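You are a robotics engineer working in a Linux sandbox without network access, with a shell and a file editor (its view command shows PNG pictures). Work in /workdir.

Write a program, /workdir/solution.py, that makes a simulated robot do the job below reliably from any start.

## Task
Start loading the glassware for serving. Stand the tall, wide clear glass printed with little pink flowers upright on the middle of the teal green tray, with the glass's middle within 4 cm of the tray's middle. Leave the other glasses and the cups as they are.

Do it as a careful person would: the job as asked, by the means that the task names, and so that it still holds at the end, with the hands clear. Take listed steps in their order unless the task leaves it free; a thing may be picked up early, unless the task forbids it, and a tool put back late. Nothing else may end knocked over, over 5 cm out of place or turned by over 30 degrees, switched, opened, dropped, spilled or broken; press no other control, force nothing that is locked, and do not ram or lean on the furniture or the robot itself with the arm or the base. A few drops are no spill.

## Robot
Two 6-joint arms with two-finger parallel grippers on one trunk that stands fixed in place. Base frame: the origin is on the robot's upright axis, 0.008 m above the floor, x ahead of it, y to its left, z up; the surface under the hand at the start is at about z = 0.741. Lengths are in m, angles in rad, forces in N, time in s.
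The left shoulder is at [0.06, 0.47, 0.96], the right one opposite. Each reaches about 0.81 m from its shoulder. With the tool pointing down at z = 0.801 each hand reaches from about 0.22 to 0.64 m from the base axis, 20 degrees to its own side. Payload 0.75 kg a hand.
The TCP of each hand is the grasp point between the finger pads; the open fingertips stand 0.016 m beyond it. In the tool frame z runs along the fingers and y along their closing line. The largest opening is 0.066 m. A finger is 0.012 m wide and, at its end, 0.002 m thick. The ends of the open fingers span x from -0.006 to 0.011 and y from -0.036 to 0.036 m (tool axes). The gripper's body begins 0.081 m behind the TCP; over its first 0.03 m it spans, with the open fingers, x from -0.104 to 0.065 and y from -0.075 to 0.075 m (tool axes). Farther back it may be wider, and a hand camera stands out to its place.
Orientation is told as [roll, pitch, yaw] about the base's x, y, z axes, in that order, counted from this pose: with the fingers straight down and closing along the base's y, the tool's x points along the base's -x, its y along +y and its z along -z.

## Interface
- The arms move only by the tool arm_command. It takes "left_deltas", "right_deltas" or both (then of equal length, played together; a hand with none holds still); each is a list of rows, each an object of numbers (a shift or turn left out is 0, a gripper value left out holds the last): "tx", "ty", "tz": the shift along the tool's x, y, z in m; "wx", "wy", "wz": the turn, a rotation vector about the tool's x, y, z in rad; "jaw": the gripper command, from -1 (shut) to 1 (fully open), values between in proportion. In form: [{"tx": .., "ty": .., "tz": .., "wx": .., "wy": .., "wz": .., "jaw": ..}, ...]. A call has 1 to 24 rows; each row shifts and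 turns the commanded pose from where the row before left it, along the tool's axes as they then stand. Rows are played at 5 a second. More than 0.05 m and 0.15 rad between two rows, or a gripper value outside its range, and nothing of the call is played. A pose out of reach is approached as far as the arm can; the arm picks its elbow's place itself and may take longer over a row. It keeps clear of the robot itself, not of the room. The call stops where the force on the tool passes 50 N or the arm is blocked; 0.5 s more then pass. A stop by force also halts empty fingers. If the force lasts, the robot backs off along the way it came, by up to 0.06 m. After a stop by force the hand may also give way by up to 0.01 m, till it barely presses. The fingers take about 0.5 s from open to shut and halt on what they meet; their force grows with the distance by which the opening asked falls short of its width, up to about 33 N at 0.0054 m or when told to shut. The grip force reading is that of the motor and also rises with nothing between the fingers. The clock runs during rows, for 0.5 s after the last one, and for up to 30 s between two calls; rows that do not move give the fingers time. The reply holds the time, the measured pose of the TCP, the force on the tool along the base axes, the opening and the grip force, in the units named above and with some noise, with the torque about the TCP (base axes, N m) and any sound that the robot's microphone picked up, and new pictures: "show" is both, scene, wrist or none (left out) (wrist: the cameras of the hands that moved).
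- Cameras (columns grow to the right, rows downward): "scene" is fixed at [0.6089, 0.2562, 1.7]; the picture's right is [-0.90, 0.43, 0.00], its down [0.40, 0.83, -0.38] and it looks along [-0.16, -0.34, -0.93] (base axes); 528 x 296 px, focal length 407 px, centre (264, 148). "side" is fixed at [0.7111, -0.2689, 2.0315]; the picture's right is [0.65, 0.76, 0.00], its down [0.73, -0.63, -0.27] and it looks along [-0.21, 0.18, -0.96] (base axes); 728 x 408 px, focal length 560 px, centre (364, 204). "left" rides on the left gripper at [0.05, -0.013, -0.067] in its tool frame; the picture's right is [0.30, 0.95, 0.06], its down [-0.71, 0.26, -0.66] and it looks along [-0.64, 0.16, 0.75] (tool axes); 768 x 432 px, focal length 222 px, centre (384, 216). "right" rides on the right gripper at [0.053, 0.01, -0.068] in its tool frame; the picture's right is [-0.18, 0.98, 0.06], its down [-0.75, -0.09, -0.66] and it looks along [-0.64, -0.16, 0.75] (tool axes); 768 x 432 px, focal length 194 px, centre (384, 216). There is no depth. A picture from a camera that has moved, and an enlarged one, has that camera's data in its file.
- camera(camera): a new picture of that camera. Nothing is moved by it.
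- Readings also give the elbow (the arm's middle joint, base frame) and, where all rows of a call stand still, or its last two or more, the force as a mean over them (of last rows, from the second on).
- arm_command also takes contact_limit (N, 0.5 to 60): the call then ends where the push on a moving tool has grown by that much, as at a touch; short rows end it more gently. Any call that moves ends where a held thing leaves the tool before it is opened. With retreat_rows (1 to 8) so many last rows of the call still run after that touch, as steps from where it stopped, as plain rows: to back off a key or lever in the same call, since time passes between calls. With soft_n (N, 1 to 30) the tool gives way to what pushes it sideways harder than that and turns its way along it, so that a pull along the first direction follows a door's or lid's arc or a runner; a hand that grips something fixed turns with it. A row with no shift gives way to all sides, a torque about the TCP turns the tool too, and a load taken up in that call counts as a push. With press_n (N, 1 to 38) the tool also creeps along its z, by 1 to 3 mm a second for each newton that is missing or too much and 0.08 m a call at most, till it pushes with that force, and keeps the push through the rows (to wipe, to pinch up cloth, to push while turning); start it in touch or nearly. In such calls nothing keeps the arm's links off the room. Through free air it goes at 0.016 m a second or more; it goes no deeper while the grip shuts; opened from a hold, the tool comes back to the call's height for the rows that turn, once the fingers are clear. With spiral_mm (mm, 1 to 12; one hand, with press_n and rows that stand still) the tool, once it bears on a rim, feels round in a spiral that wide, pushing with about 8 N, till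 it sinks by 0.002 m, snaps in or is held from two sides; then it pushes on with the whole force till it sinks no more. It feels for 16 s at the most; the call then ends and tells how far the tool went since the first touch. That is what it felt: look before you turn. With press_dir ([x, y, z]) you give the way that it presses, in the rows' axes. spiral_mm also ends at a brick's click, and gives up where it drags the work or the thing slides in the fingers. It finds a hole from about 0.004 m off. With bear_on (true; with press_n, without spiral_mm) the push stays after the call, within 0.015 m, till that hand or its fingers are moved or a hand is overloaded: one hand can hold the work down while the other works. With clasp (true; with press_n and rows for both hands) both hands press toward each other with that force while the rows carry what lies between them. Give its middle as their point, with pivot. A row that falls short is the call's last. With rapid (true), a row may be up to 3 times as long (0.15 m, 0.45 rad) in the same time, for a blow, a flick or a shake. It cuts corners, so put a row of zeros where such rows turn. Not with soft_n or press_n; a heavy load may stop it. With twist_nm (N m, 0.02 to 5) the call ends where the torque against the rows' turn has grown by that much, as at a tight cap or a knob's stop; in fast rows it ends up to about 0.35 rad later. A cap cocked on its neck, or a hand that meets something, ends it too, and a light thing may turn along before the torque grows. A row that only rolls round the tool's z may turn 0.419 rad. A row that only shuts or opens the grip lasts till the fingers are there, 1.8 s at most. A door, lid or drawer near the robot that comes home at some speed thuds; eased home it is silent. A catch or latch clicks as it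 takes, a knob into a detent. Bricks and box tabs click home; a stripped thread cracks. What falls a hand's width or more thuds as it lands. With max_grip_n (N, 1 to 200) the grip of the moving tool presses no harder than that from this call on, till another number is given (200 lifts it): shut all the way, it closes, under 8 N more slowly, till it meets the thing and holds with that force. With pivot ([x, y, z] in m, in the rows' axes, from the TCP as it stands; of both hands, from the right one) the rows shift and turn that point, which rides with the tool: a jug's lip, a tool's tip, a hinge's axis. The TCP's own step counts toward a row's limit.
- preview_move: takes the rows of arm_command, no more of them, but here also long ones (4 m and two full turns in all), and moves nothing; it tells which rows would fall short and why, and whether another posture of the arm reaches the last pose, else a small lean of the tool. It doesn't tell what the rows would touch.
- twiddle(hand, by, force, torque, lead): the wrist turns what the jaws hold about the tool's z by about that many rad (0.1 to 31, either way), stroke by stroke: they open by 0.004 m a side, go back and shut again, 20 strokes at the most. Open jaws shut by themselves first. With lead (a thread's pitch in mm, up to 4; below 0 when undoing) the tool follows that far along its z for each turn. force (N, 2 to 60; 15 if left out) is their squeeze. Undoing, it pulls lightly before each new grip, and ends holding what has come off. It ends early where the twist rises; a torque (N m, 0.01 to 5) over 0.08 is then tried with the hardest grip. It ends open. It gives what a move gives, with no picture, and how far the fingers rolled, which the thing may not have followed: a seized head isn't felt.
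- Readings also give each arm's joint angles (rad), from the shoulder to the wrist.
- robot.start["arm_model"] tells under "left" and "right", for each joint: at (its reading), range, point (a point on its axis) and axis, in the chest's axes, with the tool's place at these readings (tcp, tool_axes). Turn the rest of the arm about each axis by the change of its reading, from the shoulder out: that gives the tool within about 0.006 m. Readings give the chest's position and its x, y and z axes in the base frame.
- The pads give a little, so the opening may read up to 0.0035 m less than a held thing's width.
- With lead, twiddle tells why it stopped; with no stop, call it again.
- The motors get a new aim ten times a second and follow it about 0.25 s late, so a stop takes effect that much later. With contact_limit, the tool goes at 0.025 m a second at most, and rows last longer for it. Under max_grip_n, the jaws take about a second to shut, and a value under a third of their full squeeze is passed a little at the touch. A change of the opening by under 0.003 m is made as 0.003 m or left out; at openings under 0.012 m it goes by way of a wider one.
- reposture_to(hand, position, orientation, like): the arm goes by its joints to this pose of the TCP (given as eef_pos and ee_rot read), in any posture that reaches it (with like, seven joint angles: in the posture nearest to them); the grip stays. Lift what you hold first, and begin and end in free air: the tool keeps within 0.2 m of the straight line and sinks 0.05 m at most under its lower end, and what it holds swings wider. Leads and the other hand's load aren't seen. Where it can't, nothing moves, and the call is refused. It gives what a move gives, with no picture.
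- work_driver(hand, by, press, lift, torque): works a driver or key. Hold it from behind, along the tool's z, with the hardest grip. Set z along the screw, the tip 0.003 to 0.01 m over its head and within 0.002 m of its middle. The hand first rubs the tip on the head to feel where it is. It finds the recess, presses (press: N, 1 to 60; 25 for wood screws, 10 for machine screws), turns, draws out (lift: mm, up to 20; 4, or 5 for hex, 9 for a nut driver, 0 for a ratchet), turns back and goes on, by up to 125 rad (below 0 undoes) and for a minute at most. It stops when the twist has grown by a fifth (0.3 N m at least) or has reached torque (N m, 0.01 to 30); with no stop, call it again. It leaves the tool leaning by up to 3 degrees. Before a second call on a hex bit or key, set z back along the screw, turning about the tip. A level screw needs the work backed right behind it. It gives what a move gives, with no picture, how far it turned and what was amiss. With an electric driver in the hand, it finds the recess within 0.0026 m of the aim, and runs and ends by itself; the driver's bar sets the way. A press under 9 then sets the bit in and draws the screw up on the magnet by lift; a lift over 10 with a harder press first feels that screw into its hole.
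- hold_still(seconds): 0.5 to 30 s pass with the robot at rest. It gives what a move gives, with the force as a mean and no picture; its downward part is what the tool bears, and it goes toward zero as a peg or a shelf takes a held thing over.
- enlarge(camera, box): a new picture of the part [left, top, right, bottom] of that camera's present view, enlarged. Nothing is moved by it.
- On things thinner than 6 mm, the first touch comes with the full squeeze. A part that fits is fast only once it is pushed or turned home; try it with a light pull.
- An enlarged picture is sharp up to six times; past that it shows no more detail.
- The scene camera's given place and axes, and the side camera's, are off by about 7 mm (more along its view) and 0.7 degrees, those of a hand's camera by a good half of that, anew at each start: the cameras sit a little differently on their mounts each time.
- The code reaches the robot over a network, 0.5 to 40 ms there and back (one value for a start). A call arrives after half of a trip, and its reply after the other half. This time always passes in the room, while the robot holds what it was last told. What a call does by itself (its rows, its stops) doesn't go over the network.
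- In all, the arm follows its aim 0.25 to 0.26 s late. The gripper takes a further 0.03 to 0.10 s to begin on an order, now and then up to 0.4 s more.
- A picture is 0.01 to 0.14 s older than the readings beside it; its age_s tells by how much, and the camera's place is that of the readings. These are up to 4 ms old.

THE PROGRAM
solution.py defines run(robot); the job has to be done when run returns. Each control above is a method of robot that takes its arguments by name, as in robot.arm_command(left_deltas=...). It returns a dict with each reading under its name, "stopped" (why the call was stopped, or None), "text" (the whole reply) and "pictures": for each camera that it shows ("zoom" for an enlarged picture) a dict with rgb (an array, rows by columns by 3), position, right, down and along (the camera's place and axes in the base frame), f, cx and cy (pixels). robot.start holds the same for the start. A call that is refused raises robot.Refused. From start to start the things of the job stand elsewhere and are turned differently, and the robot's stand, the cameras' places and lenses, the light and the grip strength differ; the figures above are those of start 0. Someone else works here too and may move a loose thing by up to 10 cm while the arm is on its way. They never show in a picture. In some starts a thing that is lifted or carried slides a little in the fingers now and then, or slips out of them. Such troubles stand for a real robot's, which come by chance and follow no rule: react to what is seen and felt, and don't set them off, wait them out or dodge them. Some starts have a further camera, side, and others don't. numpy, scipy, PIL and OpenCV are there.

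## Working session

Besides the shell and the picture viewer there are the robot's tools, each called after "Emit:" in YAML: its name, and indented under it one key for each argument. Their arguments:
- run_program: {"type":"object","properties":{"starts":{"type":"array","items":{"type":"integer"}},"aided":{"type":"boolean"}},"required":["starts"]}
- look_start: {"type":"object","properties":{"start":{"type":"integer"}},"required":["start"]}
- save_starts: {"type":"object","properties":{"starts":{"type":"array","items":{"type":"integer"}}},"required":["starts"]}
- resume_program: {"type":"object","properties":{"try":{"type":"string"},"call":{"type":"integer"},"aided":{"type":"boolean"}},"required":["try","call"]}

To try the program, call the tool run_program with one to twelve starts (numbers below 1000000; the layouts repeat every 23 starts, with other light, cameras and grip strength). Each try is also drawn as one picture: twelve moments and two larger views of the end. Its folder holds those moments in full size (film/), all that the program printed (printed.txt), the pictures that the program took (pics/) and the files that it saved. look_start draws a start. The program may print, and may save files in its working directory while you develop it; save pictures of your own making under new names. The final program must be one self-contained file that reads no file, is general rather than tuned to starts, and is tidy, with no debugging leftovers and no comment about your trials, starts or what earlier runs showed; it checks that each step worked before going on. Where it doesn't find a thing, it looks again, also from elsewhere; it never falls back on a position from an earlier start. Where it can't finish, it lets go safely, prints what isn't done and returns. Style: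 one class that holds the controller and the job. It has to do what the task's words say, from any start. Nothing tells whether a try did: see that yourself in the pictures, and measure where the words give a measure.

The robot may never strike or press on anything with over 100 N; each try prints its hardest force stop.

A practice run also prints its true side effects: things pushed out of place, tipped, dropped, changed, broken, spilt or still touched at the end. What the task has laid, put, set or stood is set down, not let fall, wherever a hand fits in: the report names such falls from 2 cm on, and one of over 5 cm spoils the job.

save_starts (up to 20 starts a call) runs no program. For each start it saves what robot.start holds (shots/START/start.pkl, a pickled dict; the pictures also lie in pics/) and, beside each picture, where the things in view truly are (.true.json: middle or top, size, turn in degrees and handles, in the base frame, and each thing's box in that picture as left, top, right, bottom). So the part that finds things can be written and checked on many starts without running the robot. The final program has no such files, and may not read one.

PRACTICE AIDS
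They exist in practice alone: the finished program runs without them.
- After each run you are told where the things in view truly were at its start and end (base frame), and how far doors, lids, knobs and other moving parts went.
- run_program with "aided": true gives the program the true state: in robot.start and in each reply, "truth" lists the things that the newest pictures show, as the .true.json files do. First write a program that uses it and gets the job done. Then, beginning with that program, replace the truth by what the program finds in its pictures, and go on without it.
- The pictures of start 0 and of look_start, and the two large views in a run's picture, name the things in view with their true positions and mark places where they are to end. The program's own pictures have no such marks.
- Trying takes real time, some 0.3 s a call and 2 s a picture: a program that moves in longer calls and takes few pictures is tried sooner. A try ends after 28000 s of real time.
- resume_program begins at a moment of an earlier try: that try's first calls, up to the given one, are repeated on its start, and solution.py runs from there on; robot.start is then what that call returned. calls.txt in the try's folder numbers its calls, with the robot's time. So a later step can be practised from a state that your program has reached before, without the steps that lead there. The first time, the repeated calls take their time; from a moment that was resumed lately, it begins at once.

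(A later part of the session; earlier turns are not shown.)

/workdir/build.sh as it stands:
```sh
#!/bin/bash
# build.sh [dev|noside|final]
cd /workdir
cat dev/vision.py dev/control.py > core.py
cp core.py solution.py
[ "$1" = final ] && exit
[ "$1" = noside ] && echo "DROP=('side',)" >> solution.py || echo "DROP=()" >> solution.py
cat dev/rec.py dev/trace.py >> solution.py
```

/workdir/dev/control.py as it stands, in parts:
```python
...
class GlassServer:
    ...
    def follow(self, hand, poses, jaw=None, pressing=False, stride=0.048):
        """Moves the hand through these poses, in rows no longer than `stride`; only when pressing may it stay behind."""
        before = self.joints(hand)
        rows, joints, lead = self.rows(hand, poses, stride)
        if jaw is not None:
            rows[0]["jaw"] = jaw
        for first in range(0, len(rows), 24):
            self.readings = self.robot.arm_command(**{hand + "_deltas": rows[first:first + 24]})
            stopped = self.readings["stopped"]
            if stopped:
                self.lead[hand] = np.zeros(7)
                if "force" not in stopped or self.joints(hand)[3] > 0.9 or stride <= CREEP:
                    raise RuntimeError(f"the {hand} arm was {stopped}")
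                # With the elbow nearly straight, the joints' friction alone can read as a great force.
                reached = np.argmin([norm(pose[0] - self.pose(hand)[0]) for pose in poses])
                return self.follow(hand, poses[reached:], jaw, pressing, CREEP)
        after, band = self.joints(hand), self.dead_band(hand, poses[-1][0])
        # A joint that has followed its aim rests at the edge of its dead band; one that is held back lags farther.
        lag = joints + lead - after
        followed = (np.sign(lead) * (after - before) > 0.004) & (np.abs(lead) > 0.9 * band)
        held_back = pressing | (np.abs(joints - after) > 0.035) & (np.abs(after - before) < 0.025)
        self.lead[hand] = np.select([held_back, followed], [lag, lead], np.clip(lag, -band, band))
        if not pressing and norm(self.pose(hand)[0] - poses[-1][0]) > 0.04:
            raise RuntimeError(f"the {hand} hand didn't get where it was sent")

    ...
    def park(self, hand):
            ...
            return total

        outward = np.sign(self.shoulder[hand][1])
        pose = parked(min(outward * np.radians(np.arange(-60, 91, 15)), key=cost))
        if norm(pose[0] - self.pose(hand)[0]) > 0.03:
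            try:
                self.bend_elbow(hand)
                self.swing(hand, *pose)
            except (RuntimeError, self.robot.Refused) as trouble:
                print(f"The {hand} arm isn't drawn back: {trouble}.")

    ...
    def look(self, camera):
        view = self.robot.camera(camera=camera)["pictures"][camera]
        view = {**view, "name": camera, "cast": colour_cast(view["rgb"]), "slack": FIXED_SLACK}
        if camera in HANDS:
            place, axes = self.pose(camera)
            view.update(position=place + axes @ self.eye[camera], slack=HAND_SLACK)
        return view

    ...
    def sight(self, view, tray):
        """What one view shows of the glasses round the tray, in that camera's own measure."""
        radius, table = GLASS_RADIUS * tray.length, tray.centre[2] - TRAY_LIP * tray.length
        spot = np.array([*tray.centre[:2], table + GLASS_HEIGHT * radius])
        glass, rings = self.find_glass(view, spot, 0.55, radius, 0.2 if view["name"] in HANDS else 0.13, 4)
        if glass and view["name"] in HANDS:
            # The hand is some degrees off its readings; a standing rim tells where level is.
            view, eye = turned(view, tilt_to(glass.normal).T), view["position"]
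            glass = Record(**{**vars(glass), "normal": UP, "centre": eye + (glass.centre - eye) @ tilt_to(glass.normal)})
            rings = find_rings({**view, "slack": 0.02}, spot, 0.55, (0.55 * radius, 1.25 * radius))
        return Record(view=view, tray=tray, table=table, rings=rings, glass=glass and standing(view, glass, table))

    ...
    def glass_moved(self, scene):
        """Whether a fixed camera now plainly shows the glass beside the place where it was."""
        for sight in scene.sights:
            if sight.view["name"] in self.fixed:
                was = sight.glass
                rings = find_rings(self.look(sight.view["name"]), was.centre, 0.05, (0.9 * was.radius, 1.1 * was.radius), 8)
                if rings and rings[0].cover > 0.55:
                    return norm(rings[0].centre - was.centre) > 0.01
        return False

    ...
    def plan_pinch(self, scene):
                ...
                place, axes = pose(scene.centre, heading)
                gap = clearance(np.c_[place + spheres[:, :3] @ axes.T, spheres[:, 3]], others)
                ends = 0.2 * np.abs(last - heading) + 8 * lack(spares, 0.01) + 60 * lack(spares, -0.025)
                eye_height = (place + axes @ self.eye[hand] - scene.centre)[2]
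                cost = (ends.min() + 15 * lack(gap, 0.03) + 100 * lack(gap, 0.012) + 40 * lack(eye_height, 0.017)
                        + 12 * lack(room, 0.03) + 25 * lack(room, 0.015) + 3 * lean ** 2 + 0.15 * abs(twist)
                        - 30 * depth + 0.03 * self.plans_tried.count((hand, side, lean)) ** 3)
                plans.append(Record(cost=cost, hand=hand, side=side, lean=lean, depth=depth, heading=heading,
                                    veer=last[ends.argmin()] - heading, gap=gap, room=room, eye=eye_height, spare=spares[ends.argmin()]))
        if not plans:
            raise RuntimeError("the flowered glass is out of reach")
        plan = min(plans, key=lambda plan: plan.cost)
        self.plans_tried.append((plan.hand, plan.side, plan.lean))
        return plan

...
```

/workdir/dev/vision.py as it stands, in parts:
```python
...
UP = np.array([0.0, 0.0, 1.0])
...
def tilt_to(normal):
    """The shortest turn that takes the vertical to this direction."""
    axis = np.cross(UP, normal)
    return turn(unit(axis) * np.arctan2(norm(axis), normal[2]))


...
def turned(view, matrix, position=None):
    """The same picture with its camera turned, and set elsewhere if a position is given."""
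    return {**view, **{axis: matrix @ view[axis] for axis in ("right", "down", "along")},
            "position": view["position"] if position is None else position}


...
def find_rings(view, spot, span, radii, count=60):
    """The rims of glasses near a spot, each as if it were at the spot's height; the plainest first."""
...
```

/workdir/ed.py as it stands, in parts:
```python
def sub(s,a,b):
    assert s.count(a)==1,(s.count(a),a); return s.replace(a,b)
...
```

```bash
cd /workdir && cut -c1-210 runs/022_start32/notes.txt
```

```text
[7] survey [ 0.371 -0.04   0.884] r 0.0422 way [ 0.253  0.179 -0.   ] [('side', 1.0, 0.98, 23), ('scene', 0.7, 1.0, 26)] | true [0.372, -0.035, 0.815] tilt 0 ([0.749, 0.881], 0.0425)
[7] plan left -1 [ 10. -39.   1.] {'depth': 36, 'gap': 27, 'room': 29, 'eye': 40, 'spare': 16}
[12] glass_moved 0
[12] app tcp [398   9 987] op 0.04 c [  5 -52 105] d 0.0423 n [1 4] cov 0 err [-1 -1  1] | true [0.372, -0.035, 0.815] tilt 0
[14] rim tcp [391   3 941] op 0.04 c [  0 -38  62] d [-1  0  0] n [2 5] cov 0.71 err [2 0 0] | true [0.372, -0.035, 0.815] tilt 0
[16] rim tcp [394  -2 910] op 0.04 c [ -1 -37  31] d [-1  0  0] n [2 6] cov 0.67 err [ 2 -1  0] | true [0.372, -0.035, 0.815] tilt 0
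[18] rim tcp [400  -8 874] op 0.04 c [  1 -40  -7] d [-1  0 -1] n [2 3] cov 0.56 err [ 2 -2  3] | true [0.372, -0.035, 0.815] tilt 0
[20] rim tcp [404  -8 866] op 0.04 c [  2 -43 -14] d [-1 -1  0] n [1 3] cov 0.57 err [ 2 -2  4] | true [0.372, -0.035, 0.815] tilt 0
[22] rim tcp [405  -8 866] op 0.0025 c [  0 -38 -14] d [-2  3  0] n [4 2] cov 0.43 err  | true [0.378, -0.035, 0.816] tilt 2
[22] route mid [-14 -38   0] lift 47
[24] rim tcp [405 -10 903] op 0.0025 c [  0 -38 -13] d [0 0 1] n [4 1] cov 0.42 err  | true [0.379, -0.037, 0.853] tilt 2
[26] rim tcp [406 -13 910] op 0.0025 c [  0 -38 -14] d [0 0 0] n [3 4] cov 0.43 err  | true [0.381, -0.042, 0.86] tilt 4
[28] rim tcp [485  58 916] op 0.0025 c [  3 -38  -3] d [ 3  0 11] n [0 2] cov 0.5 err  | true [0.46, 0.028, 0.851] tilt 3
[30] rim tcp [548 142 920] op 0.0025 c [  5 -40 -11] d [ 5 -2  3] n [4 7] cov 0.28 err  | true [0.518, 0.11, 0.851] tilt 3
[32] rim tcp [616 226 915] op 0.0025 c [  4 -38   0] d [ 4  1 14] n [0 2] cov 0.37 err [5 2 9] | true [0.586, 0.197, 0.844] tilt 0
[34] tray_shift [ 50 -60   0]
[36] rim tcp [605 228 918] op 0.0025 c [  1 -40 -15] d [ 1 -2  0] n [5 3] cov 0.2 err  | true [0.573, 0.198, 0.841] tilt 2
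[36] WIDE tcp [605 228 918] op 0.0025 c [  5 -40  13] d [ 5 -1 27] n [3 5] cov 0.6 err  | true [0.573, 0.198, 0.841] tilt 2
[38] rim tcp [611 231 944] op 0.0025 c [  6 -39  12] d [ 0  1 -1] n [0 5] cov 0.59 err [ 3 -1  3] | true [0.581, 0.202, 0.866] tilt 0
[40] rim tcp [621 195 938] op 0.0025 c [  5 -40  13] d [ 0  0 -1] n [-4  8] cov 0.51 err  | true [0.597, 0.163, 0.859] tilt 5
[40] carry done [621 195 938] 56.5 (array([228, 193,  43]), 'stalled')
[48] set_down done [623 193 899] 64.1 (array([234, 188,   4]), 'stalled')
[51] let_go done [ 604  225 1023] 70.3 
[56] survey [0.596 0.155 0.884] r 0.0424 way [ 0.028 -0.016 -0.   ] [('scene', 0.7, 1.0, 13), ('side', 1.0, 0.97, 28)] | true [0.598, 0.158, 0.82] tilt 0 ([0.754, 0.885], 0.0425)
[56] plan left -1 [15. 10.  0.] {'depth': 36, 'gap': 121, 'room': 32, 'eye': 36, 'spare': 0}
[60] glass_moved 0
[60] app tcp [565 203 989] op 0.04 c [  0 -48 107] d 0.0423 n [-2  5] cov 0 err [-1  4 -2] | true [0.598, 0.158, 0.82] tilt 0
[62] rim tcp [572 200 943] op 0.04 c [ -4 -37  63] d [-2 -1 -1] n [-2  5] cov 0.69 err [ 0  4 -1] | true [0.598, 0.158, 0.82] tilt 0
[64] rim tcp [582 199 916] op 0.04 c [ -2 -38  35] d [-1 -1  0] n [-3  5] cov 0.68 err [1 3 0] | true [0.598, 0.158, 0.82] tilt 0
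[66] rim tcp [594 201 876] op 0.04 c [ -2 -43  -6] d [-2 -1  1] n [-1  4] cov 0.69 err [3 2 0] | true [0.598, 0.158, 0.82] tilt 0
[68] rim tcp [599 201 866] op 0.04 c [  0 -42 -17] d [ 0  0 -1] n [-1  5] cov 0.67 err [3 2 0] | true [0.598, 0.158, 0.82] tilt 0
[70] rim tcp [602 199 867] op 0.0053 c [ -2 -40 -15] d [-1  1  2] n [-1  6] cov 0.5 err  | true [0.603, 0.159, 0.82] tilt 1
[72] tray_shift [0 0 0]
[72] route mid [0 0 0] lift 47
[73] STOPPED stopped in row 15 (left hand): the held thing left the tool; the commanded pose is now the measured one
[73] carry RAISED the glass has slipped out of the fingers
[73] set_down done [602 203 910] 107.5 (array([-4,  3, 41]), '')
[76] let_go done [ 571  214 1020] 113.3 
[82] survey [0.607 0.154 0.884] r 0.0424 way [ 0.017 -0.015 -0.   ] [('scene', 0.7, 1.0, 15), ('side', 1.0, 0.97, 27)] | true [0.61, 0.157, 0.82] tilt 0 ([0.754, 0.885], 0.0425)
```

```bash
cd /workdir && cat dev/vision.py
```

```text
"""Stands the glass with the pink flowers upright on the middle of the teal tray.

The glass is wider than the gripper opens, so it is pinched by its wall, one finger inside and one outside. The fixed
cameras find the tray and the rims. The hand's camera guides the fingers and watches the glass while it is carried.
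"""
from contextlib import ExitStack, suppress
from itertools import product
from types import SimpleNamespace as Record

import cv2
import numpy as np
from scipy import ndimage
from scipy.optimize import least_squares
from scipy.spatial.transform import Rotation

UP = np.array([0.0, 0.0, 1.0])

# Proportions of the things; their size and place are measured.
TRAY_WIDTH = 0.70      # of the tray's length
TRAY_CORNER = 0.075    # of the tray's length
TRAY_LIP = 0.057       # of the tray's length
TABLE_HEIGHT = 1.89    # of the tray's length: a first guess, which the hand's camera betters
GLASS_RADIUS = 0.111   # of the tray's length, give or take some percent
GLASS_HEIGHT = 3.11    # of the rim's radius
TAPER = 0.085          # slope of the glass's wall
WALL = 0.0015          # thickness of the glass's wall
FLOWERS = 6            # so many pink marks on a glass make it the printed one


# ---------------------------------------------------------------- geometry

def norm(v):
    return np.linalg.norm(v, axis=-1)


def unit(v):
    return v / np.maximum(norm(v), 1e-12)[..., None]


def turn(vector):
    return Rotation.from_rotvec(vector).as_matrix()


def turn_of(matrix):
    return Rotation.from_matrix(matrix).as_rotvec()


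def tilt_to(normal):
    """The shortest turn that takes the vertical to this direction."""
    axis = np.cross(UP, normal)
    return turn(unit(axis) * np.arctan2(norm(axis), normal[2]))


def compass(angle):
    angle = np.asarray(angle, float)
    return np.stack([np.cos(angle), np.sin(angle), 0 * angle], -1)


def circle(centre, radius, normal=UP, count=48):
    return centre + radius * compass(np.arange(count) * 2 * np.pi / count) @ tilt_to(normal).T


def share_of_turn(offsets):
    """How much of the way round the origin these points reach."""
    return len(np.unique(np.floor(np.arctan2(offsets[:, 1], offsets[:, 0]) * 30 / np.pi))) / 60


def turned(view, matrix, position=None):
    """The same picture with its camera turned, and set elsewhere if a position is given."""
    return {**view, **{axis: matrix @ view[axis] for axis in ("right", "down", "along")},
            "position": view["position"] if position is None else position}


def project(view, points):
    d = np.asarray(points) - view["position"]
    flat = np.stack([d @ view["right"], d @ view["down"]], -1)
    return [view["cx"] - 0.5, view["cy"] - 0.5] + view["f"] * flat / np.maximum(d @ view["along"], 1e-3)[..., None]


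def rays(view, pixels):
    flat = (np.asarray(pixels, float) + 0.5 - [view["cx"], view["cy"]]) / view["f"]
    return view["along"] + flat[..., :1] * view["right"] + flat[..., 1:] * view["down"]


def on_plane(view, pixels, point, normal=UP):
    """Where the pixels' rays meet a plane under the camera; very far off for those that miss it."""
    d = rays(view, pixels)
    return view["position"] + d * ((point - view["position"]) @ normal / np.minimum(d @ normal, -1e-3))[..., None]


def pixel_size(view, point):
    return max((point - view["position"]) @ view["along"], 0.02) / view["f"]


# ---------------------------------------------------------------- pictures

def chroma(rgb, blur=1.0):
    """The logarithms of red over green and of blue over green."""
    level = np.log(cv2.GaussianBlur(rgb.astype(np.float32), (0, 0), blur) + 4)
    return level[..., ::2] - level[..., 1:2]


def colour_cast(rgb):
    """The chroma of the commonest pale surface, which is taken for grey."""
    hues = chroma(rgb)
    hues = hues[(rgb[..., 1] > 50) & (np.abs(hues).max(2) < 0.3)]
    if len(hues) < 100:
        return np.zeros(2)
    cast = np.median(hues, 0)
    for _ in range(6):
        cast = np.average(hues, 0, np.exp(-(norm(hues - cast) / 0.07) ** 2) + 1e-9)
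    return cast


def outside_tray(points, shape):
    """Signed distance of points from the outline of a tray (x, y, yaw, length)."""
    x, y, yaw, length = shape
    local = np.abs((points[:, :2] - [x, y]) @ turn(yaw * UP)[:2, :2])
    q = local - length * (np.array([0.5, TRAY_WIDTH / 2]) - TRAY_CORNER)
    return norm(np.maximum(q, 0)) + np.minimum(q.max(1), 0) - length * TRAY_CORNER


def fit_tray(view, patch):
    """Lays the tray's outline on a patch of the picture; parts of it may be hidden."""
    eye, level = view["position"], 0.74 * UP
    edge = np.vstack(cv2.findContours(patch.astype(np.uint8), cv2.RETR_EXTERNAL, cv2.CHAIN_APPROX_NONE)[0])[:, 0]
    edge = edge[((edge > 1) & (edge < np.array(patch.shape[::-1]) - 2)).all(1)]
    edge = edge[norm(on_plane(view, edge, level)[:, :2]) < 2.0]
    if len(edge) < 60:
        return None
    edge = edge[::len(edge) // 300 + 1]

    def laid(tilt):
        return on_plane(turned(view, turn([*tilt, 0])), edge, level)

    def misses(x):
        return np.r_[outside_tray(laid(x[4:]), x[:4]), 0.003 * x[4:] / view["slack"]]

    def loss(z):
        rho = np.array([np.log1p(z), 1 / (1 + z), -1 / (1 + z) ** 2])
        rho[:, -2:] = z[-2:], (1, 1), (0, 0)
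        return rho

    middle, sides, angle = cv2.minAreaRect(laid((0, 0))[:, :2].astype(np.float32))
    fits = [least_squares(misses, [*(middle + shift * compass(yaw)[:2]), yaw, width / TRAY_WIDTH, 0, 0],
                          loss=loss, f_scale=0.003, max_nfev=40)
            for yaw, width in ((np.radians(angle), sides[1]), (np.radians(angle + 90), sides[0]))
            for shift in (-0.06, 0.0, 0.06)]
    x, y, yaw, length, *tilt = min(fits, key=lambda fit: fit.cost).x
    miss = outside_tray(laid(tilt), (x, y, yaw, length))
    cover = share_of_turn((laid(tilt)[np.abs(miss) < 0.006, :2] - [x, y]) @ turn(yaw * UP)[:2, :2] / [1, TRAY_WIDTH])
    scale = eye[2] / (eye[2] - level[2] + (TABLE_HEIGHT + TRAY_LIP) * length)
    if cover < 0.42 or np.mean(miss > 0.015) > 0.15 or not 0.29 < scale * length < 0.47:
        return None
    return Record(centre=eye + scale * (np.array([x, y, level[2]]) - eye), yaw=yaw, length=scale * length, cover=cover)


def find_tray(view):
    """The teal tray in a picture: the middle of its lip, its yaw and its length."""
    hues = chroma(view["rgb"]) - view["cast"]
    red, blue = hues[..., 0], hues[..., 1]
    greenish = (blue > -0.12) & (blue < -0.75 * red) & (view["rgb"][..., 1] > 18)
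    found = []
    for least in (0.09, 0.14, 0.22):
        mask = cv2.morphologyEx((greenish & (red < -least)).astype(np.uint8), cv2.MORPH_OPEN, np.ones((3, 3)))
        mask = cv2.morphologyEx(mask, cv2.MORPH_CLOSE, np.ones((5, 5)))
        mask = cv2.morphologyEx(mask, cv2.MORPH_OPEN, np.ones((7, 7)))
        _, labels, stats, _ = cv2.connectedComponentsWithStats(mask)
        patches = [label for label in 1 + np.argsort(-stats[1:, cv2.CC_STAT_AREA])[:4]
                   if stats[label, cv2.CC_STAT_AREA] > 300 and np.median(red[labels == label]) < -0.19]
        found += [fit_tray(view, np.isin(labels, patches[:count + 1])) for count in range(len(patches))]
    found = list(filter(None, found))
    if not found:
        return None
    # Glare on the lip shrinks a patch, so of the fits that agree the longer ones count for more.
    plainest = max(found, key=lambda tray: tray.cover)
    alike = [tray for tray in found if tray.length < 1.07 * plainest.length
             and norm(tray.centre - plainest.centre) < 0.07]
    return max(alike, key=lambda tray: tray.cover + 8 * tray.length)


def derivatives(grey, blur):
    """A blurred picture's derivatives by x, y, xx, xy and yy."""
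    return [ndimage.gaussian_filter(grey - grey.mean(), blur, order=order, truncate=5)
            for order in ((0, 1), (1, 0), (0, 2), (1, 1), (2, 0))]


def dark_lines(rgb, widths):
    """Points on thin dark lines, and the direction across the line at each."""
    grey = np.log(rgb.astype(np.float32).mean(2) + 20)
    points, across = [], []
    for sigma in widths:
        gx, gy, gxx, gxy, gyy = derivatives(grey, sigma)
        bend = (gxx + gyy) / 2 + np.hypot((gxx - gyy) / 2, gxy)
        angle = np.arctan2(2 * gxy, gxx - gyy) / 2
        nx, ny = np.cos(angle), np.sin(angle)
        offset = -(gx * nx + gy * ny) / np.maximum(bend, 1e-9)
        strong = bend > max(0.02 / sigma ** 2, 3.5 * np.median(np.abs(bend)))
        rows, cols = np.nonzero(strong & (np.abs(offset) < 0.6))
        normal = np.stack([nx[rows, cols], ny[rows, cols]], 1)
        points.append(np.stack([cols, rows], 1) + offset[rows, cols, None] * normal)
        across.append(normal)
    return np.vstack(points), np.vstack(across)


def ring_miss(view, pixels, centre, radius, normal):
    """How many pixels each point lies outside a ring's image, and the outward direction there."""
    here, right, below = (norm(on_plane(view, pixels + step, centre, normal) - centre)
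                          for step in ((0, 0), (0.1, 0), (0, 0.1)))
    slope = np.stack([right - here, below - here], 1) / 0.1
    return (here - radius) / np.maximum(norm(slope), 1e-9), unit(slope), here


def fit_ring(view, lines, centre, radius, normal):
    """Settles a nearly level ring on the dark lines, at the same height."""
    outline = project(view, circle(centre, 1.4 * radius, normal))
    near = ((lines[0] > outline.min(0)) & (lines[0] < outline.max(0))).all(1)
    pixels, across = lines[0][near], lines[1][near]
    tight, slack = max(0.7, 0.0007 / pixel_size(view, centre)), view["slack"]

    def ring(x):
        return centre + [x[0], x[1], 0], x[2], unit(UP + [x[3], x[4], 0])

    def on_ring(x, within):
        miss, outward, distance = ring_miss(view, pixels, *ring(x))
        return pixels[(np.abs(miss) < within) & (np.abs((outward * across).sum(1)) > 0.93)
                      & (np.abs(distance - x[2]) < 0.25 * x[2])]

    def misses(x, points):
        return np.r_[np.arcsinh(2 * ring_miss(view, points, *ring(x))[0] / tight), x[3:] / slack]

    x = np.array([0, 0, radius, *normal[:2] / normal[2]])
    for within in (4 * tight, 2.5 * tight, 1.5 * tight):
        chosen = on_ring(x, within)
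        if len(chosen) < 15:
            return None
        x = least_squares(misses, x, x_scale=[0.002, 0.002, 0.002, slack, slack], max_nfev=6,
                          args=(chosen[::len(chosen) // 150 + 1],)).x
    middle, radius, normal = ring(x)
    return Record(centre=middle, radius=radius, normal=normal,
                  cover=share_of_turn(on_plane(view, on_ring(x, tight), middle, normal) - middle))


def ring_votes(view, lines, spot, span, radii, normal, count):
    """The likeliest circles (votes, middle, radius, normal) in the plane through a spot, within `span` of it."""
    pixels, across = lines
    axes = tilt_to(normal)[:, :2]
    points = (on_plane(view, pixels, spot, normal) - spot) @ axes
    along = (on_plane(view, pixels + across[:, ::-1] * [-0.1, 0.1], spot, normal) - spot) @ axes - points
    inward = unit(along)[:, ::-1] * [-1, 1]
    cell = max(0.002, 0.8 * pixel_size(view, spot))
    size = 2 * int(span / cell) + 1
    sizes = np.arange(radii[0], radii[1] + cell / 2, cell)
    votes = np.zeros((len(sizes), size, size), np.float32)
    for layer, radius in zip(votes, sizes):
        for sign in (-1, 1):
            index = np.rint((points + sign * radius * inward) / cell) + size // 2
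            ok = ((index >= 0) & (index < size)).all(1)
            np.add.at(layer, tuple(index[ok].astype(int).T), np.minimum(10 * norm(along[ok]), 0.005) / radius)
    votes = ndimage.gaussian_filter(votes, (0.5, 1, 1))
    peaks = np.argwhere((votes == ndimage.maximum_filter(votes, 5)) & (votes > 0))
    peaks = peaks[np.argsort(-votes[tuple(peaks.T)])[:count]]
    return [(votes[tuple(p)], spot + axes @ ((p[1:] - size // 2) * cell), sizes[p[0]], normal) for p in peaks]


def find_rings(view, spot, span, radii, count=60):
    """The rims of glasses near a spot, each as if it were at the spot's height; the plainest first."""
    width = 0.001 / pixel_size(view, spot)
    lines = dark_lines(view["rgb"], {max(0.8, 0.6 * width), max(0.8, 1.3 * width)})
    ahead = unit((spot - view["position"]) * [1, 1, 0])
    tilts = np.arange(-2, 2.1, 0.5) * view["slack"] if view["slack"] > 0.02 else [0]
    guesses = [guess for tilt in tilts
               for guess in ring_votes(view, lines, spot, span, radii, unit(UP + tilt * ahead), count)]
    guesses.sort(key=lambda guess: -guess[0])
    fits = [fit_ring(view, lines, *guess[1:]) for guess in guesses[:count]]
    rings = []
    for ring in sorted(filter(None, fits), key=lambda ring: -ring.cover):
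        if (ring.cover > 0.35 and radii[0] < ring.radius < radii[1]
                and all(norm(ring.centre - other.centre) + 3 * max(0, ring.radius - other.radius) > 0.6 * other.radius
                        for other in rings)):
            rings.append(ring)
    return rings


def rim_gauge(view):
    """A function that tells, for rings given as points, how much of each lies on a dark line as wide as a rim."""
    grey = np.log(view["rgb"].astype(np.float32).mean(2) + 20)
    blurs = 1.5 ** np.arange(6)
    slopes = np.array([np.dstack(derivatives(grey, blur)) * np.float32(blur ** np.array([1, 1, 2, 2, 2]))
                       for blur in blurs])
    slopes[:, [0, -1]] = slopes[:, :, [0, -1]] = 0

    def cover(rings, slack):
        image = project(view, rings)
        u, v = unit(np.roll(image, -1, 1) - np.roll(image, 1, 1)).transpose(2, 0, 1)
        du, dv = (project(view, rings + WALL * unit(rings - rings.mean(1, keepdims=True))) - image).transpose(2, 0, 1)
        width = np.hypot(du * v - dv * u, slack * view["f"] / norm(rings - view["position"]))
        col, row = np.clip(np.rint(image), 0, np.array(grey.shape[::-1]) - 1).astype(int).transpose(2, 0, 1)
        gx, gy, gxx, gxy, gyy = slopes[np.searchsorted(1.22 * blurs[:-1], width), row, col].transpose(2, 0, 1)
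        darkness = gxx * v * v - 2 * gxy * u * v + gyy * u * u - np.abs(gx * v - gy * u)
        return np.tanh(np.maximum(darkness, 0) / 0.08).mean(1)

    return cover


def track_ring(view, was, spread, count=6000):
    """Finds a rim of known size again in a hand's view, all in the tool's axes.

    `spread` is how far it may have shifted along x, y and z, and turned about x and y round the fingers.
    """
    cover, dice = rim_gauge(view), np.random.default_rng(0)
    pivot = was.centre * [1, 0, 1]
    outline = circle(was.centre - pivot, was.radius, was.normal)
    guesses = dice.normal(size=(count, 5)) * spread * dice.uniform(0.3, 1.4, (count, 1))
    for jitter in np.geomspace(0.0014, 0.0003, 6):
        turns = turn(np.c_[guesses[:, 3:], np.zeros(len(guesses))])
        rings = pivot + guesses[:, None, :3] + outline @ turns.transpose(0, 2, 1)
        centres, normals = rings.mean(1), turns @ was.normal
        # Seen edge-on, both halves of a ring would count the same line.
        eye_height = np.abs(((view["position"] - centres) * normals).sum(1))
        covers = cover(rings, 1.2 * jitter + 0.0003) * np.minimum(0.5 + eye_height / 0.03, 1)
        best = np.argsort(0.004 * norm(guesses / spread) ** 2 - covers)[:50]
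        guesses = guesses[best].repeat(30, 0) + dice.normal(size=(1500, 5)) * [1, 0.7, 1, 9, 12] * jitter
    return Record(centre=centres[best[0]], normal=normals[best[0]], radius=was.radius, cover=covers[best[0]])


def glass_outline(ring):
    """Points round the rim and round the foot of a glass of the wanted shape with this rim."""
    height = GLASS_HEIGHT * ring.radius
    return np.vstack([circle(ring.centre, ring.radius, ring.normal),
                      circle(ring.centre - height * ring.normal, ring.radius - TAPER * height, ring.normal)])


def pink_spots(view, point):
    """The pixels of the small pink marks, of about a flower's size at this point."""
    millimetre = 0.001 / pixel_size(view, point)
    hues = chroma(view["rgb"], max(0.9, 0.45 * millimetre)) - view["cast"]
    coarse = np.clip(hues * 150 + 128, 0, 255).astype(np.uint8)
    around = np.dstack([cv2.medianBlur(coarse[..., k].copy(), 2 * int(min(7 * millimetre, 40)) + 3) for k in (0, 1)])
    more = hues - (around.astype(np.float32) - 127.5) / 150
    least = max(0.06, 6 * np.median(np.abs(more[..., 0])))
    pink = ((more[..., 0] > least) & (hues[..., 0] > 0.03) & (hues[..., 1] > -0.01)
            & (more[..., 1] > -0.1 * more[..., 0]) & (more[..., 1] < 0.8 * more[..., 0])
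            & (cv2.blur(view["rgb"][..., 0], (3, 3)) > 45))
    _, _, stats, middles = cv2.connectedComponentsWithStats(pink.astype(np.uint8))
    small = (stats[:, cv2.CC_STAT_AREA] > max(2, 0.7 * millimetre ** 2)) & (stats[:, 2:4].max(1) < 16 * millimetre)
    spots = []
    for middle in middles[small]:
        if all(norm(middle - other) > 8 * millimetre for other in spots):
            spots.append(middle)
    return spots


def flowered(view, rings):
    """Of these rims, the one whose glass bears the pink flowers, if any."""
    if not rings:
        return None
    spots = pink_spots(view, rings[0].centre - 0.06 * UP)
    for ring in rings:
        hull = cv2.convexHull(project(view, glass_outline(ring)).astype(np.float32))
        ring.flowers = sum(cv2.pointPolygonTest(hull, tuple(map(float, spot)), False) > 0 for spot in spots)
    enough = max(FLOWERS, 0.6 * max(ring.flowers for ring in rings), 0.5 * len(spots))
    return max((ring for ring in rings if ring.flowers >= enough and ring.cover > 0.5),
               key=lambda ring: ring.cover * ring.radius ** 2, default=None)
```

```bash
cd /workdir && cp dev/control.py dev/control_v4.py && cp dev/vision.py dev/vision_v4.py && awk 'length>120{print FILENAME": "FNR": "length": "$0}' dev/vision.py dev/control.py; cat ed.py
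python3 - <<'E'
from ed import *
s=open('dev/control.py').read()
s=sub(s,"veer=last[ends.argmin()] - heading, gap=gap, room=room, eye=eye_height, spare=spares[ends.argmin()]))","veer=last[ends.argmin()] - heading))")
s=sub(s,'''"""Moves the hand through these poses, in rows no longer than `stride`; only when pressing may it stay behind."""''','''"""Moves the hand through these poses in rows of at most `stride`; only when pressing may it stay behind."""''')
s=sub(s,'''            view, eye = turned(view, tilt_to(glass.normal).T), view["position"]
            glass = Record(**{**vars(glass), "normal": UP, "centre": eye + (glass.centre - eye) @ tilt_to(glass.normal)})
''','''            eye, error = view["position"], tilt_to(glass.normal)
            view = turned(view, error.T)
            glass = Record(**{**vars(glass), "normal": UP, "centre": eye + (glass.centre - eye) @ error})
''')
s=sub(s,'''                was = sight.glass
                rings = find_rings(self.look(sight.view["name"]), was.centre, 0.05, (0.9 * was.radius, 1.1 * was.radius), 8)
''','''                was, view = sight.glass, self.look(sight.view["name"])
                rings = find_rings(view, was.centre, 0.05, (0.9 * was.radius, 1.1 * was.radius), 8)
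''')
s=sub(s,'''            except (RuntimeError, self.robot.Refused) as trouble:
                print(f"Setback''','''            except (RuntimeError, ValueError, self.robot.Refused) as trouble:
                print(f"Setback''')
open('dev/control.py','w').write(s)
E
./build.sh final; awk 'length>120{print FILENAME": "FNR": "length}' solution.py; python3 -m pyflakes solution.py 2>&1 | head; python3 -c "import solution"; grep -n -i -E "start [0-9]|trial|earlier|debug|truth|open\(|pickle|imwrite" solution.py; wc -l solution.py; tail -5 solution.py
```

```text
dev/control.py: 211: 121:         """Moves the hand through these poses, in rows no longer than `stride`; only when pressing may it stay behind."""
dev/control.py: 354: 121:             glass = Record(**{**vars(glass), "normal": UP, "centre": eye + (glass.centre - eye) @ tilt_to(glass.normal)})
dev/control.py: 430: 124:                 rings = find_rings(self.look(sight.view["name"]), was.centre, 0.05, (0.9 * was.radius, 1.1 * was.radius), 8)
dev/control.py: 504: 137:                                     veer=last[ends.argmin()] - heading, gap=gap, room=room, eye=eye_height, spare=spares[ends.argmin()]))
def sub(s,a,b):
    assert s.count(a)==1,(s.count(a),a); return s.replace(a,b)
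def between(s,a,b,new):
    i=s.index(a); j=s.index(b,i); return s[:i]+new+s[j:]
python3.13: No module named pyflakes
1128 solution.py
        print("Not done: the flowered glass isn't seen standing on the middle of the teal tray.")


def run(robot):
    GlassServer(robot).serve()
```

```bash
cd /workdir && python3 - <<'E'
import ast,re
src=open('solution.py').read(); t=ast.parse(src)
names=set()
for n in ast.walk(t):
    if isinstance(n,(ast.FunctionDef,ast.ClassDef)): names.add(n.name)
    elif isinstance(n,(ast.Import,ast.ImportFrom)):
        for a in n.names: names.add(a.asname or a.name)
for n in t.body:
    if isinstance(n,ast.Assign):
        for x in ast.walk(n.targets[0]):
            if isinstance(x,ast.Name): names.add(x.id)
print('unused:',[n for n in sorted(names) if len(re.findall(r'\b'+n+r'\b',src))<2])
E
```

```text
unused: ['__init__', 'run']
```

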